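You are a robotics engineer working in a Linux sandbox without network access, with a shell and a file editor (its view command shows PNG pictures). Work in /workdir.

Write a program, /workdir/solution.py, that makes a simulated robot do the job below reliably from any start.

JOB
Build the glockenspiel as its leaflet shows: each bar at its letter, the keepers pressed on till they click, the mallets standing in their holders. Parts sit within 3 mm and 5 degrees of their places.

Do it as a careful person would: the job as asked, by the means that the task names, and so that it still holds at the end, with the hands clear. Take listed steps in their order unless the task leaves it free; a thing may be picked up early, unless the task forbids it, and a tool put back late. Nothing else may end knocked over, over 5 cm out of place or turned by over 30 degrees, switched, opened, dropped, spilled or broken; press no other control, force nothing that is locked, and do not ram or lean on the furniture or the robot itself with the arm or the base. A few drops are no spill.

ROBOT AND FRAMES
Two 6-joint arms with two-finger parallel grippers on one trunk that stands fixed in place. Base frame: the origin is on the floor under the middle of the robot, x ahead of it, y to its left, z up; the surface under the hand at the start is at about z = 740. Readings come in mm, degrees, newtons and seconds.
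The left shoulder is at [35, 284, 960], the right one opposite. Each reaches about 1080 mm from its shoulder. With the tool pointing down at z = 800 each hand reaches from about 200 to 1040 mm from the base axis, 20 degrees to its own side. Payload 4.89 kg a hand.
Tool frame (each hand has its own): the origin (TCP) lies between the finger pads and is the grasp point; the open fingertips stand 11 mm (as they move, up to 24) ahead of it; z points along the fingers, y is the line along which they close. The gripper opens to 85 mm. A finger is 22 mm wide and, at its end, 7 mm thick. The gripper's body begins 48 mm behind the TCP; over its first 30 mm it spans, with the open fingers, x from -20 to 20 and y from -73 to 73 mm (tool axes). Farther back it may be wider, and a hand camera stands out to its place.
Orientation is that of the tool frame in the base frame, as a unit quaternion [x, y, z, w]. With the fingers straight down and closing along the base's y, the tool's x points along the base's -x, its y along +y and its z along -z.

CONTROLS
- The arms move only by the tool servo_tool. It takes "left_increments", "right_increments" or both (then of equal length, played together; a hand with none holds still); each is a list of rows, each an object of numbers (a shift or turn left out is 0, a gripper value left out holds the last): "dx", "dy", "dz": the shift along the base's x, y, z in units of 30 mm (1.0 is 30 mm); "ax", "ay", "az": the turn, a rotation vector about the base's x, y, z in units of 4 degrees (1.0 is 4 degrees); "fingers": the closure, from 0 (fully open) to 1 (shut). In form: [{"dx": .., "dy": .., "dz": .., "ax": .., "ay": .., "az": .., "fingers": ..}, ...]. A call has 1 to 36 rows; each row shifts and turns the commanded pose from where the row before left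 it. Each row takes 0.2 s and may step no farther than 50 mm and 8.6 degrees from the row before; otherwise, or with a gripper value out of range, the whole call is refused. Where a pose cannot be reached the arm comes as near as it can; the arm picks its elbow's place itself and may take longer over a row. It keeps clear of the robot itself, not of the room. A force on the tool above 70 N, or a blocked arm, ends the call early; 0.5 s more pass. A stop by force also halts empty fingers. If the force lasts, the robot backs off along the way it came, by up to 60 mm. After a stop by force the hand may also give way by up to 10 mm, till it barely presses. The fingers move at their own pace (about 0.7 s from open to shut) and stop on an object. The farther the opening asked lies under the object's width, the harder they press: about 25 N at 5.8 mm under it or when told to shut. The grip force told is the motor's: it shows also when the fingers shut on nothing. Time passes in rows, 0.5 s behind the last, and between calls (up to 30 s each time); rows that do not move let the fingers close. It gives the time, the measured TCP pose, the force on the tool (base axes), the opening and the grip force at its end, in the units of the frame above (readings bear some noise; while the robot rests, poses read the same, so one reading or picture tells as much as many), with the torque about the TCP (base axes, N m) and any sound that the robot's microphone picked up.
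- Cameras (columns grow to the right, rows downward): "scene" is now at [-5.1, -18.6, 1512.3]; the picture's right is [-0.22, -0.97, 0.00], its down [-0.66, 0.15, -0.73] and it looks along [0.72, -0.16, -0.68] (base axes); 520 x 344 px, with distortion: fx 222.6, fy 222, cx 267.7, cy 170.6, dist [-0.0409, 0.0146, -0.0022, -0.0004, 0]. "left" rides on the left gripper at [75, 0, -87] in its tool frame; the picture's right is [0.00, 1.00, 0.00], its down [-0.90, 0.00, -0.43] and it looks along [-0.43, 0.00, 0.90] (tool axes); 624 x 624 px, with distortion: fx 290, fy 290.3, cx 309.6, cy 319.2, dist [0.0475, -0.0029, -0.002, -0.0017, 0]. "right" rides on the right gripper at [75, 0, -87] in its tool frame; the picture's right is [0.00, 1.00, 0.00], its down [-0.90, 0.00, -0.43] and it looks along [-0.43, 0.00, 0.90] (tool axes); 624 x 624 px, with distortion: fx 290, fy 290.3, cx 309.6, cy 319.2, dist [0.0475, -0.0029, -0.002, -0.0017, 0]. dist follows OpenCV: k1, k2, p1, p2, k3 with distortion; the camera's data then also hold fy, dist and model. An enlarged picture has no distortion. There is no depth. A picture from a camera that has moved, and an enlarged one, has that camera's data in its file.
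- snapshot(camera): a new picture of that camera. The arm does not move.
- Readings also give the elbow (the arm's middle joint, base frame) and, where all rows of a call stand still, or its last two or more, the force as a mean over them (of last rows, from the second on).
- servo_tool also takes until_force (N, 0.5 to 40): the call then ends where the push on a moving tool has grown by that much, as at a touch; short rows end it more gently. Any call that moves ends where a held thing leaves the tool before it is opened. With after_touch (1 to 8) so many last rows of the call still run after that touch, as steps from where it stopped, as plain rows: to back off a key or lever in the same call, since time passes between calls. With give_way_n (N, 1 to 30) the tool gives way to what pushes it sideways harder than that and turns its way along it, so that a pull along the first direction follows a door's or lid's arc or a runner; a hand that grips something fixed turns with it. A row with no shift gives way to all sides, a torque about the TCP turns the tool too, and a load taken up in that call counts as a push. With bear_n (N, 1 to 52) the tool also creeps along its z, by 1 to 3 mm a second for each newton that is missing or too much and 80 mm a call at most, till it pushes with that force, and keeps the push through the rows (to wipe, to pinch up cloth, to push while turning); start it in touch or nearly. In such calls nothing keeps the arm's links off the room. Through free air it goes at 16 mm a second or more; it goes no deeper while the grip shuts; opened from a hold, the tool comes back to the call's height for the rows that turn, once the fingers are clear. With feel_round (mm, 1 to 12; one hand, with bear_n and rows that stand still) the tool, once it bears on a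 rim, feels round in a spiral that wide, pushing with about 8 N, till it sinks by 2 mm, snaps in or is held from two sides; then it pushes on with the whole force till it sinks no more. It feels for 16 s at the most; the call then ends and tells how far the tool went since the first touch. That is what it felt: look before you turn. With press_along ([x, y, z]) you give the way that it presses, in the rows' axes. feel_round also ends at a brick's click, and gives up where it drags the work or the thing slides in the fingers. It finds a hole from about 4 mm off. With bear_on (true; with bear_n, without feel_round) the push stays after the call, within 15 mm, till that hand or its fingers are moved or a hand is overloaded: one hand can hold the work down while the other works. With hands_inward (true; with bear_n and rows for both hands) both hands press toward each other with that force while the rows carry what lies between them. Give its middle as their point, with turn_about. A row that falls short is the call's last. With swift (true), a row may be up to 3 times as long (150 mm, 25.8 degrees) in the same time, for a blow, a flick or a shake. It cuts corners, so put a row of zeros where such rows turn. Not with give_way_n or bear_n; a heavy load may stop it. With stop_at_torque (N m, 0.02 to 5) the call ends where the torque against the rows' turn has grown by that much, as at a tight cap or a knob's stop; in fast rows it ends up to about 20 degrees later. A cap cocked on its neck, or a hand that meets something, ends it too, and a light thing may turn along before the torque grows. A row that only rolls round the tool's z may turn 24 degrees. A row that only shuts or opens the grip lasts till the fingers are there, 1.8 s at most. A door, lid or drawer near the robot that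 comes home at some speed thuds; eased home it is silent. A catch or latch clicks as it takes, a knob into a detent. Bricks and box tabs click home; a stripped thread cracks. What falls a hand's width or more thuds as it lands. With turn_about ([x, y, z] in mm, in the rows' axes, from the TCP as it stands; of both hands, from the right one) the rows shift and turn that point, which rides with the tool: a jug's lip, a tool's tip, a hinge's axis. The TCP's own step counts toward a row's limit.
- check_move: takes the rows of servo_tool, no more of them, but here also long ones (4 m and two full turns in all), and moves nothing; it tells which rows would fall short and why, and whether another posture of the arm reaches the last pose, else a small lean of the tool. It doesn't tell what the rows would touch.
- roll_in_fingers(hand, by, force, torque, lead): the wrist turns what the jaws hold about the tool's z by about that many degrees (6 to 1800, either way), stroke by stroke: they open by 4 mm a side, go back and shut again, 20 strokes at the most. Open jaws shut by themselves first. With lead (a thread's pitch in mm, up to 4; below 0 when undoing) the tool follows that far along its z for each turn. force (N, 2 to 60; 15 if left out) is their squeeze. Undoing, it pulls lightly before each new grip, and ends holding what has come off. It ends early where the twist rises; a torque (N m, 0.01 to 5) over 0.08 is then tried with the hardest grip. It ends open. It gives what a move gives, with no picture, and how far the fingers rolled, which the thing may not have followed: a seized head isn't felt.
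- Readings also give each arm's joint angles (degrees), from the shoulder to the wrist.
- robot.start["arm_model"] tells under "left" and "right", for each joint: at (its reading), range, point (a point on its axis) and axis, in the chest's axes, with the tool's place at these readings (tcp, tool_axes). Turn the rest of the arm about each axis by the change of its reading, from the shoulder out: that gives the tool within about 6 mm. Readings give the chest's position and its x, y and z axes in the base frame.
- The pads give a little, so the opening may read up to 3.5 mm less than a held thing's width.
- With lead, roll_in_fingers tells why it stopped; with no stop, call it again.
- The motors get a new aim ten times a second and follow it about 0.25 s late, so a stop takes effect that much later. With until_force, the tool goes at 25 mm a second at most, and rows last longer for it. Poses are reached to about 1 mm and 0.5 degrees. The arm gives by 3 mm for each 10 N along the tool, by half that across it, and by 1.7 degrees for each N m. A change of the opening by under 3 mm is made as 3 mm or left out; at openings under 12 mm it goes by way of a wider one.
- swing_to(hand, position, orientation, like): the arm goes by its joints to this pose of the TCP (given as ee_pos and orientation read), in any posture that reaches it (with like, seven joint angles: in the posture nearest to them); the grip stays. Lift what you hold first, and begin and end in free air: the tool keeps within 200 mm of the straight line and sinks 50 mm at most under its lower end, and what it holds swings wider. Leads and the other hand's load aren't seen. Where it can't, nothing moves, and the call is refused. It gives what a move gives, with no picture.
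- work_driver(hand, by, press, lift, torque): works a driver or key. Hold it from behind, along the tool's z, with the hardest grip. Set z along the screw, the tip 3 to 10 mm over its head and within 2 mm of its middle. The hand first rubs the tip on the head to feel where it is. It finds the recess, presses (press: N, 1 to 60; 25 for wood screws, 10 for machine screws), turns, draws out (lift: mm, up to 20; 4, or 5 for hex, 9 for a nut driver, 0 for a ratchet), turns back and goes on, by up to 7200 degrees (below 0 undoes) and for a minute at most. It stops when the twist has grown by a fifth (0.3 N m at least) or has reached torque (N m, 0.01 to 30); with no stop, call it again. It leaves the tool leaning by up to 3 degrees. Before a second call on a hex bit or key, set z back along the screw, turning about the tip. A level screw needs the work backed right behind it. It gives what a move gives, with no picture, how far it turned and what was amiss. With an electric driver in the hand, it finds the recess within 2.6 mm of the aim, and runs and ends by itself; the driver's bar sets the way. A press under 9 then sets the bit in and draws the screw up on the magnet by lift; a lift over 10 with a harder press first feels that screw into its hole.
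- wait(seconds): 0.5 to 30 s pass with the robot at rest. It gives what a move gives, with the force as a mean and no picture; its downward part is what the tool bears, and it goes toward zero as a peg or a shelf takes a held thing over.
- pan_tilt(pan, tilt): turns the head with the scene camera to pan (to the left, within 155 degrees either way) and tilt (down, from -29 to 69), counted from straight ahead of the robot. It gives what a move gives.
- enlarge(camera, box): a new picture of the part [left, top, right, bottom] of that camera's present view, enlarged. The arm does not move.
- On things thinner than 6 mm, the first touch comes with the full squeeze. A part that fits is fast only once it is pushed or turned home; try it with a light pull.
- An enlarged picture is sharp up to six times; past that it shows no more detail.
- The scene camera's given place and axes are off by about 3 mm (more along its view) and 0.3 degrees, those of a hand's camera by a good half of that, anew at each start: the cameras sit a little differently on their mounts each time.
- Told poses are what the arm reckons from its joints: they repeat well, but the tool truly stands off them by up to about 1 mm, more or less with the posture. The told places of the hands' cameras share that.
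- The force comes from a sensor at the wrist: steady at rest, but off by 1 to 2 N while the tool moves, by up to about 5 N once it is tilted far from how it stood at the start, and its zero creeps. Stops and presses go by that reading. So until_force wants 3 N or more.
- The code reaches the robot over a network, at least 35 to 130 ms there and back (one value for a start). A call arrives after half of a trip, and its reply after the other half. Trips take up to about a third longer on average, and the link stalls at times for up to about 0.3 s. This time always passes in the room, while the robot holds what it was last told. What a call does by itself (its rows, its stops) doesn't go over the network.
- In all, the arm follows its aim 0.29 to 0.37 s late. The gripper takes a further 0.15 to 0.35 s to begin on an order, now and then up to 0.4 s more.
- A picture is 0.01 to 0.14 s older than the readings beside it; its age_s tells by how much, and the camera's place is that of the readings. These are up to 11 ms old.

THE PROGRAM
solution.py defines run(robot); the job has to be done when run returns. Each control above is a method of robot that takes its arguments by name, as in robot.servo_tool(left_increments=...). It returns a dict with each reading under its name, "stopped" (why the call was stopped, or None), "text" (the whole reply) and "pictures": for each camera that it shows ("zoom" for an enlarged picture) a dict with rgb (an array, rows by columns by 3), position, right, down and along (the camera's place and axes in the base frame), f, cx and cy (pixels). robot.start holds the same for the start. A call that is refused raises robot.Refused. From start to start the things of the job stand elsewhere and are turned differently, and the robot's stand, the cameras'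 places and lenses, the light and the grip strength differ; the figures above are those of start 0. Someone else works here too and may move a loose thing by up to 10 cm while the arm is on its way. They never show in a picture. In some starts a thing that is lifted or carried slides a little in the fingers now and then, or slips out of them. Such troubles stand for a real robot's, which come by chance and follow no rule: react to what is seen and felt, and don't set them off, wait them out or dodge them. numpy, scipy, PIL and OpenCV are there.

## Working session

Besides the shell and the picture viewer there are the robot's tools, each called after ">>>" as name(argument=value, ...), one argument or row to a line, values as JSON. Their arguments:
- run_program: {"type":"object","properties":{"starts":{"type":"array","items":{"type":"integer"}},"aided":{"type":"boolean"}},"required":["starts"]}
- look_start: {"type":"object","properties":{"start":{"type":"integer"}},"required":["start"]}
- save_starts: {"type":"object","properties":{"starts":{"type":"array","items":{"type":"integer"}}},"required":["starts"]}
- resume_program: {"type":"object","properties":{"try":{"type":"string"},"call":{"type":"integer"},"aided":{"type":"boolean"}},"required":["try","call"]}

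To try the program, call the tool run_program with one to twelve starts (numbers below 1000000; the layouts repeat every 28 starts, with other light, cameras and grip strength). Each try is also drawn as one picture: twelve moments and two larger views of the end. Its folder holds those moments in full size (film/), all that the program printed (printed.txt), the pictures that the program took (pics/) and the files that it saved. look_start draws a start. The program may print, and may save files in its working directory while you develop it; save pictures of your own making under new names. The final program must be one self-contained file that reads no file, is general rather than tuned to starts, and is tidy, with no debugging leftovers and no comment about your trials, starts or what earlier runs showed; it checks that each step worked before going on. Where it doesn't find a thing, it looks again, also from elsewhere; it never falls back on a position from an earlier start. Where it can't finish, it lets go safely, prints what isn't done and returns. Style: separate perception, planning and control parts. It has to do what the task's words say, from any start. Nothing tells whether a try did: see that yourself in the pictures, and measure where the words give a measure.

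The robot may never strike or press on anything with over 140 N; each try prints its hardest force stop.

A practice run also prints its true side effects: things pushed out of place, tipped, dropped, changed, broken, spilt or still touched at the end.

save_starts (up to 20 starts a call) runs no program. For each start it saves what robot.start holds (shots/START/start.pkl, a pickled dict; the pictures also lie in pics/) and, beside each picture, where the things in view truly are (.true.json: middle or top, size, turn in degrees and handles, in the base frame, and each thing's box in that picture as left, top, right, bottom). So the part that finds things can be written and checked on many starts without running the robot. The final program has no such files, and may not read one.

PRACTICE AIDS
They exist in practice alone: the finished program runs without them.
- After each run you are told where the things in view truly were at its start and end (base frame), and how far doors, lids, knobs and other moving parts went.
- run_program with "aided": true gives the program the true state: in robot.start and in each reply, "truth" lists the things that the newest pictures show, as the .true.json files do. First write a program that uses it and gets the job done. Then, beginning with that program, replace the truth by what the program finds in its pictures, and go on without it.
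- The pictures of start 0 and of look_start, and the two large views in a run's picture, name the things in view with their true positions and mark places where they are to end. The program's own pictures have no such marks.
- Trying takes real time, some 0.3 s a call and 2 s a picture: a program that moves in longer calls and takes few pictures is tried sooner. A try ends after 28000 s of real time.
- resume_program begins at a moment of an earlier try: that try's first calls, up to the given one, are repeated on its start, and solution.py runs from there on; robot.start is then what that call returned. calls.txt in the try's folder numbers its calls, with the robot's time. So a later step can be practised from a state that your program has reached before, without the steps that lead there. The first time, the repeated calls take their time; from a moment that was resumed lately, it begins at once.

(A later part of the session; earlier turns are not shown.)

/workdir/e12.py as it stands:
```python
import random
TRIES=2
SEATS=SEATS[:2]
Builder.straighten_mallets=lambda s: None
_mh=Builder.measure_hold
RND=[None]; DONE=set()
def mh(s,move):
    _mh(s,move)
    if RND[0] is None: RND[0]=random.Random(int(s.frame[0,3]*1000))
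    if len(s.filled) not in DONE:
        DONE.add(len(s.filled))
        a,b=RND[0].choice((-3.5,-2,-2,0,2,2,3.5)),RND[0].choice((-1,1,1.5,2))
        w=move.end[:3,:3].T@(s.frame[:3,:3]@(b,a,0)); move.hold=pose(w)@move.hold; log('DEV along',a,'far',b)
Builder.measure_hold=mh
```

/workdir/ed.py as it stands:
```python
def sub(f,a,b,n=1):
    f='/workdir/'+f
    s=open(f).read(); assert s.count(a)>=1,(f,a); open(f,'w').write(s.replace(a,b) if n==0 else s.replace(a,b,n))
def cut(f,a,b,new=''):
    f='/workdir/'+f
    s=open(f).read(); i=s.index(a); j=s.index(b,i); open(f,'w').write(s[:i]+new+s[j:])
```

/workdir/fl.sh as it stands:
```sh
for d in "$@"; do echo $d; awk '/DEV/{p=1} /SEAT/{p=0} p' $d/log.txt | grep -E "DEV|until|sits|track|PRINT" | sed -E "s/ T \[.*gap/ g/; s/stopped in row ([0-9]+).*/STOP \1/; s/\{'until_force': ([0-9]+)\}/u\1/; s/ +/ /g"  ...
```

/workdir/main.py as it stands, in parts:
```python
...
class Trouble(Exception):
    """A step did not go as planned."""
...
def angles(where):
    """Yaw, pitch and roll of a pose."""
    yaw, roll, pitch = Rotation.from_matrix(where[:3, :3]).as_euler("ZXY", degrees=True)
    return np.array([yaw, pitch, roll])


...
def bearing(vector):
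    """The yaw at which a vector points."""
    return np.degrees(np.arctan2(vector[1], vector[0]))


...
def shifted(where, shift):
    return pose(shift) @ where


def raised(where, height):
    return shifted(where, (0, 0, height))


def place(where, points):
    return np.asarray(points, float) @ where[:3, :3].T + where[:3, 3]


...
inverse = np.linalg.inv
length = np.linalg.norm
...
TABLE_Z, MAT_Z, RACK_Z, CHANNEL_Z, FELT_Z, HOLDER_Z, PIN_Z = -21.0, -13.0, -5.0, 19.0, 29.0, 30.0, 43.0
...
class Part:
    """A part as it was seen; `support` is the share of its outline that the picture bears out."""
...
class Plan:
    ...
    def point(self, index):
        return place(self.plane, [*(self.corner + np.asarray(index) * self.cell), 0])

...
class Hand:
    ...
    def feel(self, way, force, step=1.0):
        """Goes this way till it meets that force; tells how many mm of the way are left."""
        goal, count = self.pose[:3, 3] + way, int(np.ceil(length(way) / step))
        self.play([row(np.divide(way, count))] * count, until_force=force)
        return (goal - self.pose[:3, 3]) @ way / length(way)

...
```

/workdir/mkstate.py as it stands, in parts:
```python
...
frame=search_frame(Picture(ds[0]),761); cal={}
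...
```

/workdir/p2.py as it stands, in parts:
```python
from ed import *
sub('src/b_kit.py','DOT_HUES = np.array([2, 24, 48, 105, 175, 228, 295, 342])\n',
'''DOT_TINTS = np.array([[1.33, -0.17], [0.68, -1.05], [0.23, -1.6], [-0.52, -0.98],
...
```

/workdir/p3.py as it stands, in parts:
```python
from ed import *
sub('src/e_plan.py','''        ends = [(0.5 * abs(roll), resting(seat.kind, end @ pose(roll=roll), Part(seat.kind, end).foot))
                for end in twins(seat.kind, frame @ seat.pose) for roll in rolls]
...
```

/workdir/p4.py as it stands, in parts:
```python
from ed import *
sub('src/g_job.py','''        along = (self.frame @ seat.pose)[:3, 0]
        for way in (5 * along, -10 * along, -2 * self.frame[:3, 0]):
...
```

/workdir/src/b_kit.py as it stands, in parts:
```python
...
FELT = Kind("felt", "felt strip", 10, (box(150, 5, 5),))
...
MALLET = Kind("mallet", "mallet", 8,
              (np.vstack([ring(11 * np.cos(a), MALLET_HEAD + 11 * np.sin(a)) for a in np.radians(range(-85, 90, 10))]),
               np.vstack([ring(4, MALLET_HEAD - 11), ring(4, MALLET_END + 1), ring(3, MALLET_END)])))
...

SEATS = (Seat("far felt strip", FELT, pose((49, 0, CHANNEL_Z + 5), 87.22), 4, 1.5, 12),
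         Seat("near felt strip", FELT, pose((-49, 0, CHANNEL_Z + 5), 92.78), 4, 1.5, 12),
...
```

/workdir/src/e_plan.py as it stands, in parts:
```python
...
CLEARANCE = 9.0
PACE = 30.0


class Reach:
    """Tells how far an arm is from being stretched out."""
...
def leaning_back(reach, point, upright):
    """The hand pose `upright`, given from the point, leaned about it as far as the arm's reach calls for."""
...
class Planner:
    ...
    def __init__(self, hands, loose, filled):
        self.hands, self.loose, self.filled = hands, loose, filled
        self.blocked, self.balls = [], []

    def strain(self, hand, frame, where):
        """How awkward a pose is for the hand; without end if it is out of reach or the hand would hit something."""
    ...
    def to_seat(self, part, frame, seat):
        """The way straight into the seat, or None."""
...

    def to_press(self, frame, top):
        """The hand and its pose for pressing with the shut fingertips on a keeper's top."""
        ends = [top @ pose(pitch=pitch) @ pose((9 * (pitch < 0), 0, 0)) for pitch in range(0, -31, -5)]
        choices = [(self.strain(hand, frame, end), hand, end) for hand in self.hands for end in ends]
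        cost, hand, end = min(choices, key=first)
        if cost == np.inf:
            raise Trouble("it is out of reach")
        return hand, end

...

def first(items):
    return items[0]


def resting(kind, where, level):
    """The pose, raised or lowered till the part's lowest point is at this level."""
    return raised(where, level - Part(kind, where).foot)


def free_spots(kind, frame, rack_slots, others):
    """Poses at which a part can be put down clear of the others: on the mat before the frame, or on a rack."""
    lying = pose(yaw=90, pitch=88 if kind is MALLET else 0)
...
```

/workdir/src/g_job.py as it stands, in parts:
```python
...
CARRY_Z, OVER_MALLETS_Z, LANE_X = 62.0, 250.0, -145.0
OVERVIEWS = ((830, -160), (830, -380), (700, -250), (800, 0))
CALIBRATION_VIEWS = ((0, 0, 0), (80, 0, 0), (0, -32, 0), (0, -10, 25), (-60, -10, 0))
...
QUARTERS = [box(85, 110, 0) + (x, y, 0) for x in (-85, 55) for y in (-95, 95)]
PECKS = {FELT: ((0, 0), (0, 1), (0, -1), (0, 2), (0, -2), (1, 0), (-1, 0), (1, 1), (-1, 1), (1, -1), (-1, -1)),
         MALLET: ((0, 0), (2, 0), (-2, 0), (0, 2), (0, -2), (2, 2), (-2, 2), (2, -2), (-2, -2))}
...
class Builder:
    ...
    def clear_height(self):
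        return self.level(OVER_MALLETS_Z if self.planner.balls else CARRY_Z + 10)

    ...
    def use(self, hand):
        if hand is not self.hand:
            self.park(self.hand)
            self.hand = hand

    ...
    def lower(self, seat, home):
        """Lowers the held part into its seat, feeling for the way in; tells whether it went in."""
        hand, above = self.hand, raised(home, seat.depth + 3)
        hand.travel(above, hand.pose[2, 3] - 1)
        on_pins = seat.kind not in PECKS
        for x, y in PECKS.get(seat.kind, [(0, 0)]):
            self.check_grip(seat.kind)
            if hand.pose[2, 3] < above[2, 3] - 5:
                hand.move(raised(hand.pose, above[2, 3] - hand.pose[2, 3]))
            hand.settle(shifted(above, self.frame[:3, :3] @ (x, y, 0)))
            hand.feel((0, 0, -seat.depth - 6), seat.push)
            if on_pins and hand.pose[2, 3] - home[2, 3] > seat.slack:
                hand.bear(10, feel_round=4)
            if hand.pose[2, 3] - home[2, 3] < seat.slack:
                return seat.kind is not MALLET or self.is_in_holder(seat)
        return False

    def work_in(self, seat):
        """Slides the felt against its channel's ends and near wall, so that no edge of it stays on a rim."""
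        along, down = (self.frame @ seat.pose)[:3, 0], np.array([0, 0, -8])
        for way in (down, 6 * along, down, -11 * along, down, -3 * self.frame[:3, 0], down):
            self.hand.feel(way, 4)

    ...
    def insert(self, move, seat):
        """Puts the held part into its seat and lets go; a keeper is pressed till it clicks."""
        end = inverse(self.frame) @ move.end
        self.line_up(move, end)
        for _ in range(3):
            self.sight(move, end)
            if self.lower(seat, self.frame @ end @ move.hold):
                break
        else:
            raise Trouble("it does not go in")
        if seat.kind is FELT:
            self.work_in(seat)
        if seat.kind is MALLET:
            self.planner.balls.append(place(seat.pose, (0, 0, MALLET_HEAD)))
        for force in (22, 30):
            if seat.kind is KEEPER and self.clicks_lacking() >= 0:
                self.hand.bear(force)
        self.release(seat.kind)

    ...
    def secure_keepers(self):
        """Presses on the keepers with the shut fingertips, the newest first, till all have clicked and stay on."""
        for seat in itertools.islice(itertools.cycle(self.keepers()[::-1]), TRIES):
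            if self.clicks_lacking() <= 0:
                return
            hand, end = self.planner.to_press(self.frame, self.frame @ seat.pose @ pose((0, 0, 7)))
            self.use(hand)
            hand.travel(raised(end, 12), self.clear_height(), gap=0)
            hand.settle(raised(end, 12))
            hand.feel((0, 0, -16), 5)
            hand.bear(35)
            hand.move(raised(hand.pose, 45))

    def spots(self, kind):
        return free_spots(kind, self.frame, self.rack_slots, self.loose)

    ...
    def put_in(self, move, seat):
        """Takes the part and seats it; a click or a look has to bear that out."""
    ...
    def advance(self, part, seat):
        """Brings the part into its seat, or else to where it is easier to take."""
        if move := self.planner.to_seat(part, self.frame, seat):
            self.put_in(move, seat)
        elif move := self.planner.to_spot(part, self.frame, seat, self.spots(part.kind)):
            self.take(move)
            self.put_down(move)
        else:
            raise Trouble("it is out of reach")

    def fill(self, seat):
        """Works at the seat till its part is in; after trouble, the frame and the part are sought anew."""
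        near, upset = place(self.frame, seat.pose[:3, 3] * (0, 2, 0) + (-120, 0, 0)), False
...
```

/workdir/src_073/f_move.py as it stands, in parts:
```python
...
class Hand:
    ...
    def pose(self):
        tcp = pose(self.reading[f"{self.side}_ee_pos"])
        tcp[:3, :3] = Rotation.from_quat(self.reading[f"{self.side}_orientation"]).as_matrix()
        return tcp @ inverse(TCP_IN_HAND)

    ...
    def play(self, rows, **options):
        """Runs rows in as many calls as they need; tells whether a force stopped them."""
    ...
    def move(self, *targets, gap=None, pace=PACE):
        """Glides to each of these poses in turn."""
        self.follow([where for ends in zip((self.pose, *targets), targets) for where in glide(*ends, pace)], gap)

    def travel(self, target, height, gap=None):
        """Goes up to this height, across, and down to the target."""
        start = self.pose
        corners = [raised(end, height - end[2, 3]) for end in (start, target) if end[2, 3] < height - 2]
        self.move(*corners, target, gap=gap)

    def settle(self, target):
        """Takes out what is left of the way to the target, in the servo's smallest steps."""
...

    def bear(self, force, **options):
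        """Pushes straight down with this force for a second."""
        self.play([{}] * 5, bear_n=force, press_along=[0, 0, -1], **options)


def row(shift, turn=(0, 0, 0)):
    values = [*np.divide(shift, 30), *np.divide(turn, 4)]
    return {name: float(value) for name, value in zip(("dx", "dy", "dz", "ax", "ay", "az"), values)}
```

>>> run_program(
  starts=[100,101,108,125,102,110],
  aided=true,
)

```text
start 100: the program ran to its end; ended at 409 s after 244 calls; force stops 0; side effects: none; picture: runs/075_start100/film.png
truly, at the start (base frame, mm): felt strip middle [813.0, -114.0, 753.0], turned -90.0 degrees; mallet middle [702.0, -93.0, 761.0], turned 0.0 degrees; felt strip middle [776.0, -114.0, 753.0], turned -90.0 degrees; mallet middle [737.0, -125.0, 761.0], turned 180.0 degrees; low c note bar middle [879.0, 173.0, 758.0], turned 0.0 degrees; d note bar middle [936.0, -401.0, 758.0], turned 0.0 degrees; e note bar middle [993.0, 173.0, 758.0], turned 0.0 degrees; f note bar middle [822.0, -401.0, 758.0], turned 0.0 degrees; g note bar middle [822.0, 173.0, 758.0], turned 0.0 degrees; a note bar middle [993.0, -401.0, 758.0], turned 0.0 degrees; b note bar middle [936.0, 173.0, 758.0], turned 0.0 degrees; high c note bar middle [879.0, -401.0, 758.0], turned 0.0 degrees; rubber keeper middle [750.0, 48.0, 755.0], turned -124.0 degrees; rubber keeper middle [756.0, -296.0, 755.0], turned -48.0 degrees; rubber keeper middle [769.0, 78.0, 755.0], turned -89.0 degrees; rubber keeper middle [707.0, -354.0, 755.0], turned -176.0 degrees
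truly, at the end (base frame, mm): felt strip middle [990.0, -96.0, 785.0], turned -93.0 degrees; mallet middle [702.0, -93.0, 761.0], turned 0.0 degrees; felt strip middle [892.0, -96.0, 785.0], turned -87.0 degrees; mallet middle [737.0, -125.0, 761.0], turned 180.0 degrees; low c note bar middle [879.0, 173.0, 758.0], turned 0.0 degrees; d note bar middle [936.0, -401.0, 758.0], turned 0.0 degrees; e note bar middle [993.0, 173.0, 758.0], turned 0.0 degrees; f note bar middle [822.0, -401.0, 758.0], turned 0.0 degrees; g note bar middle [822.0, 173.0, 758.0], turned 0.0 degrees; a note bar middle [993.0, -401.0, 758.0], turned 0.0 degrees; b note bar middle [936.0, 173.0, 758.0], turned 0.0 degrees; high c note bar middle [879.0, -401.0, 758.0], turned 0.0 degrees; rubber keeper middle [750.0, 48.0, 755.0], turned -124.0 degrees; rubber keeper middle [756.0, -296.0, 755.0], turned -48.0 degrees; rubber keeper middle [769.0, 78.0, 755.0], turned -89.0 degrees; rubber keeper middle [707.0, -354.0, 755.0], turned -176.0 degrees
far felt strip: it does not go in
The glockenspiel is built.

start 101: the program ran to its end; ended at 176 s after 95 calls; force stops 0; side effects: none; picture: runs/075_start101/film.png
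truly, at the start (base frame, mm): felt strip middle [813.0, -114.0, 753.0], turned -90.0 degrees; mallet middle [702.0, -93.0, 761.0], turned 0.0 degrees; felt strip middle [776.0, -114.0, 753.0], turned -90.0 degrees; mallet middle [737.0, -125.0, 761.0], turned 180.0 degrees; low c note bar middle [879.0, 173.0, 758.0], turned 0.0 degrees; d note bar middle [936.0, -401.0, 758.0], turned 0.0 degrees; e note bar middle [993.0, 173.0, 758.0], turned 0.0 degrees; f note bar middle [822.0, -401.0, 758.0], turned 0.0 degrees; g note bar middle [822.0, 173.0, 758.0], turned 0.0 degrees; a note bar middle [993.0, -401.0, 758.0], turned 0.0 degrees; b note bar middle [936.0, 173.0, 758.0], turned 0.0 degrees; high c note bar middle [879.0, -401.0, 758.0], turned 0.0 degrees; rubber keeper middle [745.0, 20.0, 755.0], turned 92.0 degrees; rubber keeper middle [739.0, -282.0, 755.0], turned 67.0 degrees; rubber keeper middle [730.0, 99.0, 755.0], turned 29.0 degrees; rubber keeper middle [698.0, -369.0, 755.0], turned 47.0 degrees
truly, at the end (base frame, mm): felt strip middle [990.0, -96.0, 785.0], turned -93.0 degrees; mallet middle [702.0, -93.0, 761.0], turned 0.0 degrees; felt strip middle [891.0, -96.0, 785.0], turned -87.0 degrees; mallet middle [737.0, -125.0, 761.0], turned 180.0 degrees; low c note bar middle [879.0, 173.0, 758.0], turned 0.0 degrees; d note bar middle [936.0, -401.0, 758.0], turned 0.0 degrees; e note bar middle [993.0, 173.0, 758.0], turned 0.0 degrees; f note bar middle [822.0, -401.0, 758.0], turned 0.0 degrees; g note bar middle [822.0, 173.0, 758.0], turned 0.0 degrees; a note bar middle [993.0, -401.0, 758.0], turned 0.0 degrees; b note bar middle [936.0, 173.0, 758.0], turned 0.0 degrees; high c note bar middle [879.0, -401.0, 758.0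], turned 0.0 degrees; rubber keeper middle [745.0, 20.0, 755.0], turned 92.0 degrees; rubber keeper middle [739.0, -282.0, 755.0], turned 67.0 degrees; rubber keeper middle [730.0, 99.0, 755.0], turned 29.0 degrees; rubber keeper middle [698.0, -369.0, 755.0], turned 47.0 degrees
The glockenspiel is built.

start 108: the program ran to its end; ended at 260 s after 153 calls; force stops 0; side effects: none; picture: runs/075_start108/film.png
truly, at the start (base frame, mm): felt strip middle [813.0, -114.0, 753.0], turned -90.0 degrees; mallet middle [702.0, -93.0, 761.0], turned 0.0 degrees; felt strip middle [776.0, -114.0, 753.0], turned -90.0 degrees; mallet middle [737.0, -125.0, 761.0], turned 180.0 degrees; low c note bar middle [879.0, 173.0, 758.0], turned 0.0 degrees; d note bar middle [936.0, -401.0, 758.0], turned 0.0 degrees; e note bar middle [993.0, 173.0, 758.0], turned 0.0 degrees; f note bar middle [822.0, -401.0, 758.0], turned 0.0 degrees; g note bar middle [822.0, 173.0, 758.0], turned 0.0 degrees; a note bar middle [993.0, -401.0, 758.0], turned 0.0 degrees; b note bar middle [936.0, 173.0, 758.0], turned 0.0 degrees; high c note bar middle [879.0, -401.0, 758.0], turned 0.0 degrees; rubber keeper middle [772.0, 121.0, 755.0], turned 6.0 degrees; rubber keeper middle [767.0, -296.0, 755.0], turned 99.0 degrees; rubber keeper middle [700.0, 173.0, 755.0], turned -116.0 degrees; rubber keeper middle [709.0, -388.0, 755.0], turned 113.0 degrees
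truly, at the end (base frame, mm): felt strip middle [990.0, -96.0, 785.0], turned -93.0 degrees; mallet middle [702.0, -93.0, 761.0], turned 0.0 degrees; felt strip middle [892.0, -96.0, 785.0], turned -87.0 degrees; mallet middle [737.0, -125.0, 761.0], turned 180.0 degrees; low c note bar middle [879.0, 173.0, 758.0], turned 0.0 degrees; d note bar middle [936.0, -401.0, 758.0], turned 0.0 degrees; e note bar middle [993.0, 173.0, 758.0], turned 0.0 degrees; f note bar middle [822.0, -401.0, 758.0], turned 0.0 degrees; g note bar middle [822.0, 173.0, 758.0], turned 0.0 degrees; a note bar middle [993.0, -401.0, 758.0], turned 0.0 degrees; b note bar middle [936.0, 173.0, 758.0], turned 0.0 degrees; high c note bar middle [879.0, -401.0, 758.0], turned 0.0 degrees; rubber keeper middle [767.0, -296.0, 755.0], turned 99.0 degrees; rubber keeper middle [700.0, 173.0, 755.0], turned -116.0 degrees; rubber keeper middle [709.0, -388.0, 755.0], turned 113.0 degrees; rubber keeper middle [745.0, 196.0, 755.0], turned -123.0 degrees
The glockenspiel is built.

start 125: the program ran to its end; ended at 195 s after 103 calls; force stops 0; side effects: none; picture: runs/075_start125/film.png
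truly, at the start (base frame, mm): felt strip middle [813.0, -64.0, 753.0], turned -90.0 degrees; mallet middle [702.0, -43.0, 761.0], turned 0.0 degrees; felt strip middle [776.0, -64.0, 753.0], turned -90.0 degrees; mallet middle [737.0, -75.0, 761.0], turned 180.0 degrees; low c note bar middle [879.0, 223.0, 758.0], turned 0.0 degrees; d note bar middle [936.0, -351.0, 758.0], turned 0.0 degrees; e note bar middle [993.0, 223.0, 758.0], turned 0.0 degrees; f note bar middle [822.0, -351.0, 758.0], turned 0.0 degrees; g note bar middle [822.0, 223.0, 758.0], turned 0.0 degrees; a note bar middle [993.0, -351.0, 758.0], turned 0.0 degrees; b note bar middle [936.0, 223.0, 758.0], turned 0.0 degrees; high c note bar middle [879.0, -351.0, 758.0], turned 0.0 degrees; rubber keeper middle [775.0, 146.0, 755.0], turned 75.0 degrees; rubber keeper middle [789.0, -278.0, 755.0], turned 14.0 degrees; rubber keeper middle [713.0, 215.0, 755.0], turned -127.0 degrees; rubber keeper middle [705.0, -343.0, 755.0], turned -28.0 degrees
truly, at the end (base frame, mm): felt strip middle [891.0, -45.0, 785.0], turned -87.0 degrees; mallet middle [702.0, -43.0, 761.0], turned 0.0 degrees; felt strip middle [990.0, -46.0, 785.0], turned 87.0 degrees; mallet middle [737.0, -75.0, 761.0], turned 180.0 degrees; low c note bar middle [879.0, 223.0, 758.0], turned 0.0 degrees; d note bar middle [936.0, -351.0, 758.0], turned 0.0 degrees; e note bar middle [993.0, 223.0, 758.0], turned 0.0 degrees; f note bar middle [822.0, -351.0, 758.0], turned 0.0 degrees; g note bar middle [822.0, 223.0, 758.0], turned 0.0 degrees; a note bar middle [993.0, -351.0, 758.0], turned 0.0 degrees; b note bar middle [936.0, 223.0, 758.0], turned 0.0 degrees; high c note bar middle [879.0, -351.0, 758.0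], turned 0.0 degrees; rubber keeper middle [775.0, 146.0, 755.0], turned 75.0 degrees; rubber keeper middle [713.0, 215.0, 755.0], turned -127.0 degrees; rubber keeper middle [705.0, -343.0, 755.0], turned -28.0 degrees; rubber keeper middle [758.0, 237.0, 755.0], turned -90.0 degrees
The glockenspiel is built.

start 102: the program ran to its end; ended at 480 s after 302 calls; force stops 0; side effects: none; picture: runs/075_start102/film.png
truly, at the start (base frame, mm): felt strip middle [810.0, -237.0, 753.0], turned 92.0 degrees; mallet middle [702.0, -193.0, 761.0], turned 0.0 degrees; felt strip middle [776.0, -214.0, 753.0], turned -90.0 degrees; mallet middle [737.0, -225.0, 761.0], turned 180.0 degrees; low c note bar middle [879.0, 73.0, 758.0], turned 0.0 degrees; d note bar middle [936.0, -501.0, 758.0], turned 0.0 degrees; e note bar middle [993.0, 73.0, 758.0], turned 0.0 degrees; f note bar middle [822.0, -501.0, 758.0], turned 0.0 degrees; g note bar middle [822.0, 73.0, 758.0], turned 0.0 degrees; a note bar middle [993.0, -501.0, 758.0], turned 0.0 degrees; b note bar middle [936.0, 73.0, 758.0], turned 0.0 degrees; high c note bar middle [879.0, -501.0, 758.0], turned 0.0 degrees; rubber keeper middle [758.0, 1.0, 755.0], turned -90.0 degrees; rubber keeper middle [769.0, -456.0, 755.0], turned -78.0 degrees; rubber keeper middle [709.0, 70.0, 755.0], turned 122.0 degrees; rubber keeper middle [718.0, -472.0, 755.0], turned -90.0 degrees
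truly, at the end (base frame, mm): felt strip middle [992.0, -198.0, 785.0], turned 87.0 degrees; mallet middle [703.0, -193.0, 761.0], turned 0.0 degrees; felt strip middle [894.0, -198.0, 785.0], turned -87.0 degrees; mallet middle [738.0, -225.0, 761.0], turned 180.0 degrees; low c note bar middle [879.0, 73.0, 758.0], turned 0.0 degrees; d note bar middle [936.0, -501.0, 758.0], turned 0.0 degrees; e note bar middle [993.0, 73.0, 758.0], turned 0.0 degrees; f note bar middle [822.0, -501.0, 758.0], turned 0.0 degrees; g note bar middle [822.0, 73.0, 758.0], turned 0.0 degrees; a note bar middle [993.0, -501.0, 758.0], turned 0.0 degrees; b note bar middle [936.0, 73.0, 758.0], turned 0.0 degrees; high c note bar middle [879.0, -501.0, 758.0], turned 0.0 degrees; rubber keeper middle [758.0, 1.0, 755.0], turned -90.0 degrees; rubber keeper middle [709.0, 70.0, 755.0], turned 122.0 degrees; rubber keeper middle [758.0, 87.0, 755.0], turned -90.0 degrees; rubber keeper middle [718.0, 130.0, 755.0], turned -90.0 degrees
far felt strip: it does not go in
The glockenspiel is built.

start 110: the program ran to its end; ended at 178 s after 98 calls; force stops 0; side effects: none; picture: runs/075_start110/film.png
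truly, at the start (base frame, mm): felt strip middle [813.0, -164.0, 753.0], turned -90.0 degrees; mallet middle [702.0, -143.0, 761.0], turned 0.0 degrees; felt strip middle [776.0, -164.0, 753.0], turned -90.0 degrees; mallet middle [737.0, -175.0, 761.0], turned 180.0 degrees; low c note bar middle [879.0, 123.0, 758.0], turned 0.0 degrees; d note bar middle [936.0, -451.0, 758.0], turned 0.0 degrees; e note bar middle [993.0, 123.0, 758.0], turned 0.0 degrees; f note bar middle [822.0, -451.0, 758.0], turned 0.0 degrees; g note bar middle [822.0, 123.0, 758.0], turned 0.0 degrees; a note bar middle [993.0, -451.0, 758.0], turned 0.0 degrees; b note bar middle [936.0, 123.0, 758.0], turned 0.0 degrees; high c note bar middle [879.0, -451.0, 758.0], turned 0.0 degrees; rubber keeper middle [737.0, -10.0, 755.0], turned 66.0 degrees; rubber keeper middle [758.0, -379.0, 755.0], turned -90.0 degrees; rubber keeper middle [718.0, 94.0, 755.0], turned -90.0 degrees; rubber keeper middle [705.0, -442.0, 755.0], turned 176.0 degrees
truly, at the end (base frame, mm): felt strip middle [989.0, -146.0, 785.0], turned -93.0 degrees; mallet middle [702.0, -143.0, 761.0], turned 0.0 degrees; felt strip middle [891.0, -146.0, 785.0], turned -87.0 degrees; mallet middle [737.0, -175.0, 761.0], turned 180.0 degrees; low c note bar middle [879.0, 123.0, 758.0], turned 0.0 degrees; d note bar middle [936.0, -451.0, 758.0], turned 0.0 degrees; e note bar middle [993.0, 123.0, 758.0], turned 0.0 degrees; f note bar middle [822.0, -451.0, 758.0], turned 0.0 degrees; g note bar middle [822.0, 123.0, 758.0], turned 0.0 degrees; a note bar middle [993.0, -451.0, 758.0], turned 0.0 degrees; b note bar middle [936.0, 123.0, 758.0], turned 0.0 degrees; high c note bar middle [879.0, -451.0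, 758.0], turned 0.0 degrees; rubber keeper middle [737.0, -10.0, 755.0], turned 66.0 degrees; rubber keeper middle [758.0, -379.0, 755.0], turned -90.0 degrees; rubber keeper middle [718.0, 94.0, 755.0], turned -90.0 degrees; rubber keeper middle [737.0, 144.0, 755.0], turned 113.0 degrees
The glockenspiel is built.
```

```bash
cd /workdir && bash fl.sh runs/075_* | grep -E "runs|DEV|sits|PRINT" | tr '\n' ' ' | sed 's/runs/\n/g'; echo; bash fl.sh runs/075_start100 | head -24
```

```text
/075_start100 [41] DEV along -3.5 far 1 [170] PRINT far felt strip: it does not go in [206] sits True [0.74 0.35 0.03 0.48 0.1 ] [218] DEV along 2 far 1 [243] sits True [0.89 0.3 0.21 0.38 0.22] [243] PRINT The glockenspiel is built. 
/075_start101 [39] DEV along 0 far 2 [53] sits True [0.75 0.37 0.01 0.48 0.04] [66] DEV along 2 far 1.5 [94] sits True [0.91 0.32 0.19 0.44 0.18] [94] PRINT The glockenspiel is built. 
/075_start102 [39] DEV along -3.5 far 2 [183] PRINT far felt strip: it does not go in [218] sits True [0.85 0.3 0.01 0.42 0.09] [229] DEV along 3.5 far 1.5 [301] sits True [0.93 0.32 0.16 0.5 0.14] [301] PRINT The glockenspiel is built. 
/075_start108 [42] DEV along -2 far 2 [68] sits True [0.75 0.31 0.02 0.42 0.06] [81] DEV along 3.5 far 1 [152] sits True [0.91 0.3 0.18 0.48 0.18] [152] PRINT The glockenspiel is built. 
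/075_start110 [40] DEV along 2 far 1 [55] sits True [0.79 0.33 0. 0.5 0.1 ] [68] DEV along -2 far 1 [97] sits True [0.91 0.28 0.17 0.46 0.2 ] [97] PRINT The glockenspiel is built. 
/075_start125 [44] DEV along 2 far 1.5 [59] sits True [0.78 0.31 0. 0.41 0.03] [70] DEV along 2 far 2 [102] sits True [0.9 0.3 0.15 0.46 0.16] [102] PRINT The glockenspiel is built. 
runs/075_start100
[41] DEV along -3.5 far 1
[45] r 10 u12 [ 47.21 -3.22 27.33 87.23 0.22 -20.29] F [ 0.9 -0.1 7. ] g 8.5 22.8 
[49] r 10 u12 [ 48.11 -2.12 27.43 87.71 0.14 -20.29] F [-0.8 0. 7.6] g 8.5 22.8 
[53] r 10 u12 [ 47.45 -4.08 27.25 87.78 0.07 -20.38] F [0.2 0.2 8.2] g 8.5 22.6 
[57] r 10 u12 [ 47.54 -1.01 27.34 87.36 -0.01 -20.36] F [0.2 0. 6.4] g 8.5 23.0 
[60] r 10 u12 [ 47.86 -5.08 27.87 87.22 -0.35 -19.86] F [-1.2 -0.8 6.7] g 8.5 22.3 
[64] r 10 u12 [ 48.51 -2.98 27.97 87.38 -0.34 -20.53] F [-0.2 -0.1 7.5] g 8.5 23.3 
[67] r 10 u12 [ 46.24 -2.98 27.51 87.43 -0.07 -20.11] F [-0.1 0. 7.5] g 8.5 22.9 
[73] r 10 u12 [ 48.25 -2.25 27.91 87.28 -0.43 -20.11] F [-2. -1.5 7.9] g 8.5 23.1 
[76] r 10 u12 [ 46.15 -1.52 27.31 87.31 -0.26 -20.12] F [0.1 0.5 6.3] g 8.5 22.6 
[79] r 10 u12 [ 49.35 -3.08 28.31 87.25 -0.6 -20.11] F [-1.7 -2. 7.3] g 8.5 23.2 
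[83] r 10 u12 [ 47.72 -3.48 27.4 87.3 -0.34 -20.04] F [-0.5 -0.4 6.7] g 8.5 22.8 
[85] track True [942.49 -95.43 761.13 -0.07]
[88] r 10 u12 [ 46.63 -3.29 27.44 87.12 -0.37 -20.37] F [-0.1 -0.3 7.9] g 8.5 22.8 
[93] r 10 u12 [ 46.82 -2.11 27.34 87.18 -0.52 -20.35] F [-0.6 -0.9 8.1] g 8.5 22.6 
[96] r 10 u12 [ 47.02 -4.41 27.44 87.18 -0.52 -20.35] F [-0.4 -0.3 7.6] g 8.5 22.1 
[99] r 10 u12 [ 46.35 -1.18 27.35 87.16 -0.61 -20.43] F [-0.3 -0.2 7.8] g 8.5 22.9 
[104] r 10 u12 [ 46.86 -4.81 27.25 87.3 -0.75 -20.43] F [-0.4 -0.3 8.3] g 8.5 22.6 
[109] r 10 u12 [ 48. -2.77 27.93 87.24 -1.08 -20.26] F [-1.2 -0.3 10.4] g 8.5 22.9 
[114] r 10 u12 [ 45.9 -3.11 27.33 87.22 -0.76 -20.28] F [-0.7 0.4 8.1] g 8.5 22.3 
[118] r 10 u12 [ 47.86 -2.1 28.02 87.26 -0.99 -20.18] F [-2.2 -1.4 8.9] g 8.5 23.3 
[122] r 10 u12 [ 45.59 -1.78 27.23 87.17 -0.6 -20.27] F [-0.2 0.1 8.1] g 8.5 23.1 
[126] r 10 u12 [ 47.27 -4. 27.48 87.31 -0.73 -19.95] F [0.8 0.1 1.5] g 8.5 23.1 STOP 10
```

```bash
cd /workdir && cat > p5.py <<'EOF'
from ed import *
sub('src/g_job.py','for way in (down, 6 * along,','for way in (6 * along,')
sub('src/g_job.py','''        if seat.kind is FELT:
            self.work_in(seat)
        if seat.kind is MALLET:
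            self.planner.balls.append''','''        if seat.kind is MALLET:
            self.planner.balls.append''')
sub('src/g_job.py','''PECKS = {FELT: ((0, 0), (0, 1), (0, -1), (0, 2), (0, -2), (1, 0), (-1, 0), (1, 1), (-1, 1), (1, -1), (-1, -1)),''','''PECKS = {FELT: ((0, 0), (2, 0), (-2, 0)),''')
sub('src/g_job.py','''            hand.feel((0, 0, -seat.depth - 6), seat.push)
''','''            hand.feel((0, 0, -seat.depth - 7), seat.push)
            if seat.kind is FELT:
                self.work_in(seat)
''')
sub('src/b_kit.py','4, 1.5, 12)','4, 1.5, 4)',0)
EOF
python3 p5.py; python3 mk.py e12.py; sed -n '/def lower/,/def is_in_holder/p' src/g_job.py
```

```text
    def lower(self, seat, home):
        """Lowers the held part into its seat, feeling for the way in; tells whether it went in."""
        hand, above = self.hand, raised(home, seat.depth + 3)
        hand.travel(above, hand.pose[2, 3] - 1)
        on_pins = seat.kind not in PECKS
        for x, y in PECKS.get(seat.kind, [(0, 0)]):
            self.check_grip(seat.kind)
            if hand.pose[2, 3] < above[2, 3] - 5:
                hand.move(raised(hand.pose, above[2, 3] - hand.pose[2, 3]))
            hand.settle(shifted(above, self.frame[:3, :3] @ (x, y, 0)))
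            hand.feel((0, 0, -seat.depth - 7), seat.push)
            if seat.kind is FELT:
                self.work_in(seat)
            if on_pins and hand.pose[2, 3] - home[2, 3] > seat.slack:
                hand.bear(10, feel_round=4)
            if hand.pose[2, 3] - home[2, 3] < seat.slack:
                return seat.kind is not MALLET or self.is_in_holder(seat)
        return False

    def work_in(self, seat):
        """Slides the felt against its channel's ends and near wall, so that no edge of it stays on a rim."""
        along, down = (self.frame @ seat.pose)[:3, 0], np.array([0, 0, -8])
        for way in (6 * along, down, -11 * along, down, -3 * self.frame[:3, 0], down):
            self.hand.feel(way, 4)

    def is_in_holder(self, seat):
```

```bash
cd /workdir && sed -i 's/-seat.depth - 7)/-seat.depth - 6)/' src/g_job.py && sed -n 152,167p runs/073_start127/calls.txt | tr '\n' ';'; ls shots | tr '\n' ' '
```

```text
152 304.4 s enlarge;153 308.4 s servo_tool;154 309.6 s servo_tool;155 310.9 s servo_tool;156 312.3 s servo_tool;157 313.9 s servo_tool;158 315.5 s servo_tool;159 317.0 s servo_tool;160 318.2 s servo_tool;161 324.8 s servo_tool;162 329.2 s servo_tool;163 329.3 s enlarge;164 332.0 s servo_tool;165 332.1 s enlarge;166 337.1 s servo_tool;167 337.2 s enlarge;0 1 10 11 114 118 12 122 13 14 15 16 17 18 19 2 20 21 22 23 24 25 26 27 3 4 5 6 7 8 9 
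```

>>> save_starts(
  starts=[127],
)

```text
shots/127: start.pkl, pics/000_scene.true.json, pics/000_right.true.json, pics/000_left.true.json
```

```bash
cd /workdir && cat > p6.py <<'EOF'
from ed import *
sub('src/g_job.py','''            hand, end = self.planner.to_press(self.frame, self.frame @ seat.pose @ pose((0, 0, 7)))
            self.use(hand)
            hand.travel(raised(end, 12), self.clear_height(), gap=0)
            hand.settle(raised(end, 12))
            hand.feel((0, 0, -16), 5)
            hand.bear(35)
            hand.move(raised(hand.pose, 45))
''','''            self.touch(place(self.frame @ seat.pose, (0, 0, 7)))
            self.hand.bear(35)
            self.hand.move(raised(self.hand.pose, 45))

    def touch(self, point):
        """Sets the shut fingertips down on what is at about this point."""
        hand, end = self.planner.to_press(self.frame, point)
        self.use(hand)
        hand.travel(raised(end, 15), self.clear_height(), gap=0)
        hand.settle(raised(end, 15))
        hand.feel((0, 0, -22), 4)

    def drag(self, part):
        """Shifts a part that can't be gripped as it lies towards the open mat, with the fingertips on its top."""
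        self.planner.blocked.clear()
        way = self.frame[:3, :3] @ (np.sign(OPEN_MAT - place(inverse(self.frame), part.middle)) * (35, 15, 0))
        self.touch(part.middle + (0, 0, 4))
        self.hand.bear(4, way, give_way_n=10)
        self.hand.move(raised(self.hand.pose, 45))
        self.loose.append(Part(part.kind, shifted(part.pose, way)))
''')
sub('src/g_job.py','''        if move := self.planner.to_seat(part, self.frame, seat):
            self.put_in(move, seat)''','''        if len(self.planner.blocked) > 3:
            self.drag(part)
        elif move := self.planner.to_seat(part, self.frame, seat):
            self.put_in(move, seat)''')
sub('src/g_job.py','''        else:
            raise Trouble("it is out of reach")

    def fill''','''        else:
            self.drag(part)

    def fill''')
sub('src/g_job.py','OVERVIEWS =','OPEN_MAT = np.array([LANE_X, -20, MAT_Z])\nOVERVIEWS =')
sub('src/e_plan.py','''    def to_press(self, frame, top):
        """The hand and its pose for pressing with the shut fingertips on a keeper's top."""
        ends = [top @ pose(pitch=pitch) @ pose((9 * (pitch < 0), 0, 0)) for pitch in range(0, -31, -5)]''','''    def to_press(self, frame, point):
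        """The hand and its pose for pressing on a point with the shut fingertips."""
        ends = [pose(point, angles(frame)[0], pitch) @ pose((9 * (pitch < 0), 0, 0)) for pitch in range(0, -41, -5)]''')
sub('src/f_move.py','''    def bear(self, force, **options):
        """Pushes straight down with this force for a second."""
        self.play([{}] * 5, bear_n=force, press_along=[0, 0, -1], **options)''','''    def bear(self, force, way=None, **options):
        """Pushes straight down with this force for a second, and then on along this way, if any."""
        rows = [{}] * 5 + ([] if way is None else [row(way / 20)] * 20)
        self.play(rows, bear_n=force, press_along=[0, 0, -1], **options)''')
EOF
python3 p6.py; python3 mk.py; python3 mkstate.py 073_start127 127 161 4; printf 'NSEATS=1\nTRIES=6\n' > e13.py; python3 mk.py e13.py 073_start127 161
```

```text
[ 941.23169965 -196.05820979  760.58252573]
[324.8]
```

>>> resume_program(
  try="073_start127",
  call=161,
  aided=true,
)

```text
start 127: the program ran to its end; ended at 537 s after 78 calls; force stops 0; side effects: none; picture: runs/077_start127/film.png
truly, at the start (base frame, mm): felt strip middle [813.0, -214.0, 753.0], turned -90.0 degrees; mallet middle [702.0, -193.0, 761.0], turned 0.0 degrees; felt strip middle [776.0, -214.0, 753.0], turned -90.0 degrees; mallet middle [737.0, -225.0, 761.0], turned 180.0 degrees; low c note bar middle [879.0, 73.0, 758.0], turned 0.0 degrees; d note bar middle [936.0, -501.0, 758.0], turned 0.0 degrees; e note bar middle [993.0, 73.0, 758.0], turned 0.0 degrees; f note bar middle [822.0, -501.0, 758.0], turned 0.0 degrees; g note bar middle [822.0, 73.0, 758.0], turned 0.0 degrees; a note bar middle [993.0, -501.0, 758.0], turned 0.0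 degrees; b note bar middle [936.0, 73.0, 758.0], turned 0.0 degrees; high c note bar middle [879.0, -501.0, 758.0], turned 0.0 degrees; rubber keeper middle [776.0, 19.0, 755.0], turned -76.0 degrees; rubber keeper middle [735.0, -411.0, 755.0], turned 87.0 degrees; rubber keeper middle [718.0, 44.0, 755.0], turned -90.0 degrees; rubber keeper middle [718.0, -472.0, 755.0], turned -90.0 degrees
truly, at the end (base frame, mm): felt strip middle [991.0, -196.0, 785.0], turned -93.0 degrees; mallet middle [702.0, -193.0, 761.0], turned 0.0 degrees; felt strip middle [892.0, -196.0, 785.0], turned -87.0 degrees; mallet middle [737.0, -225.0, 761.0], turned 180.0 degrees; low c note bar middle [941.0, -62.0, 792.0], turned -90.0 degrees; d note bar middle [942.0, -101.0, 792.0], turned 90.0 degrees; e note bar middle [945.0, 57.0, 762.0], turned 0.0 degrees; f note bar middle [822.0, -501.0, 758.0], turned 0.0 degrees; g note bar middle [822.0, 73.0, 758.0], turned 0.0 degrees; a note bar middle [993.0, -501.0, 758.0], turned 0.0 degrees; b note bar middle [929.0, 70.0, 758.0], turned 0.0 degrees; high c note bar middle [879.0, -501.0, 758.0], turned 0.0 degrees; rubber keeper middle [776.0, 19.0, 755.0], turned -76.0 degrees; rubber keeper middle [735.0, -411.0, 755.0], turned 87.0 degrees; rubber keeper middle [718.0, 44.0, 755.0], turned -90.0 degrees; rubber keeper middle [758.0, 87.0, 755.0], turned -90.0 degrees
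Not finished: the E bar could not be put in.
Not put in: E bar.
Not put in: F bar.
Not put in: G bar.
Not put in: A bar.
Not put in: B bar.
Not put in: high C bar.
Not put in: keeper of low C.
Not put in: keeper of D.
Not put in: keeper of E.
Not put in: keeper of F.
Not put in: keeper of G.
Not put in: keeper of A.
Not put in: keeper of B.
Not put in: keeper of high C.
Not put in: far mallet.
Not put in: near mallet.
```

```bash
cd /workdir && cat $(ls -d runs/* | tail -1)/log.txt | grep -v "fit " | cut -c1-230 | head -30
```

```text
[163] SEAT E bar t 327.1
[164]      l 1 {} [-460.75  676.92  259.22    0.27    0.11    0.23] F [ 0.3 -0.6 -0.3] T [1.  0.3 0.1] gap 0.0 30.5 
[174]   examine E bar [  9.05 267.01   1.85] s0.61 -> [ 10.85 266.97   1.59  89.85   0.01  20.8 ]
[180]      l 22 {'until_force': 4} [ 19.62 266.86   9.2   -0.28 -20.39   0.15] F [ 1.3 -0.8  0.5] T [1.  0.4 0.9] gap 0.0 27.9 stopped in row 19 (left hand): the force on the tool changed by as much as was asked; the commanded pos
[181]      l 25 {'bear_n': 4, 'give_way_n': 10} [-14.9  251.11   1.86  -0.16 -20.15   0.13] F [1.4 0.5 1.8] T [0.7 0.9 0.6] gap 0.0 30.5 
[184]   examine E bar [-24.15 251.97   1.59] s1.00 -> None
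[188]   examine E bar [ 12.63 266.36   1.73] s0.76 -> [ 12.67 266.36   1.56  89.74  -0.05  19.4 ]
[191]      l 22 {'until_force': 4} [ 21.62 266.47   8.46  -0.16 -20.15   0.13] F [ 1.4 -0.1 -0.1] T [0.4 0.6 0.5] gap 0.0 28.0 stopped in row 20 (left hand): the force on the tool changed by as much as was asked; the commanded pos
[192]      l 25 {'bear_n': 4, 'give_way_n': 10} [-12.3  250.52   3.56  -0.05 -20.15   0.11] F [0.9 1.1 3.8] T [1.3 0.3 0.8] gap 0.0 29.2 
[195]   examine E bar [-22.33 251.36   1.56] s1.00 -> None
[199]   examine E bar [ -0.69 269.39  23.28] s0.61 -> [ 10.93 263.4    1.31  89.77  -0.07  18.53]
[202]      l 22 {'until_force': 4} [ 19.33 263.3    8.36   0.02 -20.17  -0.13] F [ 1.3 -0.4 -0.1] T [0.6 0.2 0.6] gap 0.0 30.6 stopped in row 20 (left hand): the force on the tool changed by as much as was asked; the commanded pos
[203]      l 25 {'bear_n': 4, 'give_way_n': 10} [-15.19 247.38   2.56  -0.11 -20.17  -0.23] F [0.4 0.6 2.3] T [0.5 1.4 0.7] gap 0.0 27.9 
[206]   examine E bar [-24.07 248.4    1.31] s1.00 -> None
[210]   examine E bar [  8.25 260.62   2.57] s0.60 -> [ 10.16 260.74   1.57  89.64  -0.05  17.96]
[212]      l 22 {'until_force': 4} [ 18.87 260.33   8.15  -0.03 -20.04   0.23] F [ 1.2 -0.4  0. ] T [0.5 0.6 0.7] gap 0.0 30.3 stopped in row 20 (left hand): the force on the tool changed by as much as was asked; the commanded pos
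[213]      l 25 {'bear_n': 4, 'give_way_n': 10} [-15.1  244.87   3.26  -0.03 -20.15   0.23] F [1.2 0.  2.6] T [1.3 0.4 0.8] gap 0.0 27.7 
[216]   examine E bar [-24.84 245.74   1.57] s1.00 -> None
[220]   examine E bar [  7.07 257.9    2.29] s0.61 -> [  8.78 257.73   1.47  90.07  -0.11  18.56]
[224]      l 22 {'until_force': 4} [ 17.47 257.45   8.45   0.16 -20.04  -0.04] F [ 0.8 -0.3  0.2] T [0.5 0.6 0.6] gap 0.0 27.4 stopped in row 21 (left hand): the force on the tool changed by as much as was asked; the commanded pos
[225]      l 25 {'bear_n': 4, 'give_way_n': 10} [-16.31 242.14   3.5    0.18 -20.39   0.07] F [1.2 0.8 1.8] T [0.1 0.2 0.2] gap 0.0 28.1 
[228]   examine E bar [-26.22 242.73   1.47] s1.00 -> None
[232]   examine E bar [  4.72 255.15   2.06] s0.59 -> [  6.1  254.96   1.64  90.04  -0.05  19.4 ]
[234]      l 22 {'until_force': 4} [ 14.87 254.99   8.45  -0.2  -20.04  -0.09] F [ 1.6 -0.8  0.2] T [0.6 0.7 0.9] gap 0.0 28.4 stopped in row 20 (left hand): the force on the tool changed by as much as was asked; the commanded pos
[235]      l 25 {'bear_n': 4, 'give_way_n': 10} [-19.25 239.33   2.75  -0.2  -20.04  -0.09] F [0.5 0.2 0. ] T [0.8 0.5 0.7] gap 0.0 30.7 
[236] PRINT Not finished: the E bar could not be put in.
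[236] PRINT Not put in: E bar.
[236] PRINT Not put in: F bar.
[236] PRINT Not put in: G bar.
[236] PRINT Not put in: A bar.
```

```bash
cd /workdir && cat > p7.py <<'EOF'
from ed import *
import shutil
shutil.copy('src_073/f_move.py','src/f_move.py')
cut('src/g_job.py','            self.touch(place(self.frame @ seat.pose, (0, 0, 7)))','    def spots(self','''            hand, end = self.planner.to_press(self.frame, self.frame @ seat.pose @ pose((0, 0, 7)))
            self.use(hand)
            hand.travel(raised(end, 12), self.clear_height(), gap=0)
            hand.settle(raised(end, 12))
            hand.feel((0, 0, -16), 5)
            hand.bear(35)
            hand.move(raised(hand.pose, 45))

    def shove(self, part):
        """Pushes a part that can't be gripped as it lies a little way on, with the shut fingertips."""
        hand, beside, way = self.planner.to_shove(part, self.frame)
        self.use(hand)
        hand.travel(raised(beside, 30), self.clear_height(), gap=0)
        hand.settle(raised(beside, 30))
        hand.feel((0, 0, -30), 4, step=1.5)
        hand.move(raised(hand.pose, 1.5))
        hand.feel(way, 8, step=2)
        hand.move(hand.pose @ pose((0, 0, 45)))
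        self.loose.append(Part(part.kind, shifted(part.pose, way / 2)))

''')
sub('src/g_job.py','self.drag(part)','self.shove(part)',0)
sub('src/g_job.py','OPEN_MAT = np.array([LANE_X, -20, MAT_Z])\n','')
sub('src/e_plan.py','''    def to_press(self, frame, point):
        """The hand and its pose for pressing on a point with the shut fingertips."""
        ends = [pose(point, angles(frame)[0], pitch) @ pose((9 * (pitch < 0), 0, 0)) for pitch in range(0, -41, -5)]
        choices = [(self.strain(hand, frame, end), hand, end) for hand in self.hands for end in ends]
        cost, hand, end = min(choices, key=first)
        if cost == np.inf:
            raise Trouble("it is out of reach")
        return hand, end
''','''    def to_press(self, frame, top):
        """The hand and its pose for pressing with the shut fingertips on a keeper's top."""
        ends = [top @ pose(pitch=pitch) @ pose((9 * (pitch < 0), 0, 0)) for pitch in range(0, -31, -5)]
        return easiest((self.strain(hand, frame, end), hand, end) for hand in self.hands for end in ends)

    def to_shove(self, part, frame):
        """The hand, its pose beside the part and the way to push: downhill or to the open mat, and not as before."""
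        inward, choices = place(frame, OPEN_MAT) - part.middle, []
        for heading, hand in itertools.product(bearing(part.pose[:3, 1]) + np.arange(0, 360, 90), self.hands):
            ahead = pose(yaw=heading)[:3, 0]
            point = part.middle - ahead * (((part.middle - part.corners) @ ahead).max() + 15)
            beside = leaning_back(hand.reach, np.r_[point[:2], part.foot], pose(yaw=(heading + 90) % 180 - 90))
            gain = ahead @ (100 * part.pose[:3, 2] + 10 * inward / length(inward))
            repeats = sum(way @ ahead > 0.7 * SHOVE for way in self.shoves)
            choices.append((self.strain(hand, frame, beside) - gain + 60 * repeats, hand, beside, SHOVE * ahead))
        hand, beside, way = easiest(choices)
        self.shoves.append(way)
        self.blocked.clear()
        return hand, beside, way
''')
sub('src/e_plan.py','''def first(items):
    return items[0]
''','''def first(items):
    return items[0]


def easiest(choices):
    """What follows the cost in the cheapest of these choices."""
    cost, *choice = min(choices, key=first)
    if cost == np.inf:
        raise Trouble("it is out of reach")
    return choice
''')
sub('src/e_plan.py','self.blocked, self.balls = [], []','self.blocked, self.shoves, self.balls = [], [], []')
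sub('src/e_plan.py','PACE = 30.0\n','PACE = 30.0\nSHOVE = 24.0\nOPEN_MAT = (-145, -20, MAT_Z)\n')
sub('src/g_job.py','''        self.planner.blocked.clear()
        move.hold''','''        self.planner.blocked.clear()
        self.planner.shoves.clear()
        move.hold''')
EOF
python3 p7.py; python3 mk.py e13.py 073_start127 161
```

```text
[324.8]
```

>>> resume_program(
  try="073_start127",
  call=161,
  aided=true,
)

```text
start 127: the program ran to its end; ended at 577 s after 86 calls; force stops 0; side effects: none; picture: runs/078_start127/film.png
truly, at the start (base frame, mm): felt strip middle [813.0, -214.0, 753.0], turned -90.0 degrees; mallet middle [702.0, -193.0, 761.0], turned 0.0 degrees; felt strip middle [776.0, -214.0, 753.0], turned -90.0 degrees; mallet middle [737.0, -225.0, 761.0], turned 180.0 degrees; low c note bar middle [879.0, 73.0, 758.0], turned 0.0 degrees; d note bar middle [936.0, -501.0, 758.0], turned 0.0 degrees; e note bar middle [993.0, 73.0, 758.0], turned 0.0 degrees; f note bar middle [822.0, -501.0, 758.0], turned 0.0 degrees; g note bar middle [822.0, 73.0, 758.0], turned 0.0 degrees; a note bar middle [993.0, -501.0, 758.0], turned 0.0 degrees; b note bar middle [936.0, 73.0, 758.0], turned 0.0 degrees; high c note bar middle [879.0, -501.0, 758.0], turned 0.0 degrees; rubber keeper middle [776.0, 19.0, 755.0], turned -76.0 degrees; rubber keeper middle [735.0, -411.0, 755.0], turned 87.0 degrees; rubber keeper middle [718.0, 44.0, 755.0], turned -90.0 degrees; rubber keeper middle [718.0, -472.0, 755.0], turned -90.0 degrees
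truly, at the end (base frame, mm): felt strip middle [991.0, -196.0, 785.0], turned -93.0 degrees; mallet middle [702.0, -193.0, 761.0], turned 0.0 degrees; felt strip middle [892.0, -196.0, 785.0], turned -87.0 degrees; mallet middle [737.0, -225.0, 761.0], turned 180.0 degrees; low c note bar middle [941.0, -62.0, 792.0], turned -90.0 degrees; d note bar middle [942.0, -101.0, 792.0], turned 90.0 degrees; e note bar middle [961.0, 52.0, 758.0], turned 0.0 degrees; f note bar middle [822.0, -501.0, 758.0], turned 0.0 degrees; g note bar middle [822.0, 73.0, 758.0], turned 0.0 degrees; a note bar middle [993.0, -501.0, 758.0], turned 0.0 degrees; b note bar middle [935.0, 72.0, 758.0], turned -1.0 degrees; high c note bar middle [879.0, -501.0, 758.0], turned 0.0 degrees; rubber keeper middle [776.0, 19.0, 755.0], turned -76.0 degrees; rubber keeper middle [735.0, -411.0, 755.0], turned 87.0 degrees; rubber keeper middle [718.0, 44.0, 755.0], turned -90.0 degrees; rubber keeper middle [758.0, 87.0, 755.0], turned -90.0 degrees
E bar: something is in the way of the fingers at the E bar
E bar: something is in the way of the fingers at the E bar
E bar: something is in the way of the fingers at the E bar
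E bar: something is in the way of the fingers at the E bar
Not finished: the E bar could not be put in.
Not put in: E bar.
Not put in: F bar.
Not put in: G bar.
Not put in: A bar.
Not put in: B bar.
Not put in: high C bar.
Not put in: keeper of low C.
Not put in: keeper of D.
Not put in: keeper of E.
Not put in: keeper of F.
Not put in: keeper of G.
Not put in: keeper of A.
Not put in: keeper of B.
Not put in: keeper of high C.
Not put in: far mallet.
Not put in: near mallet.
```

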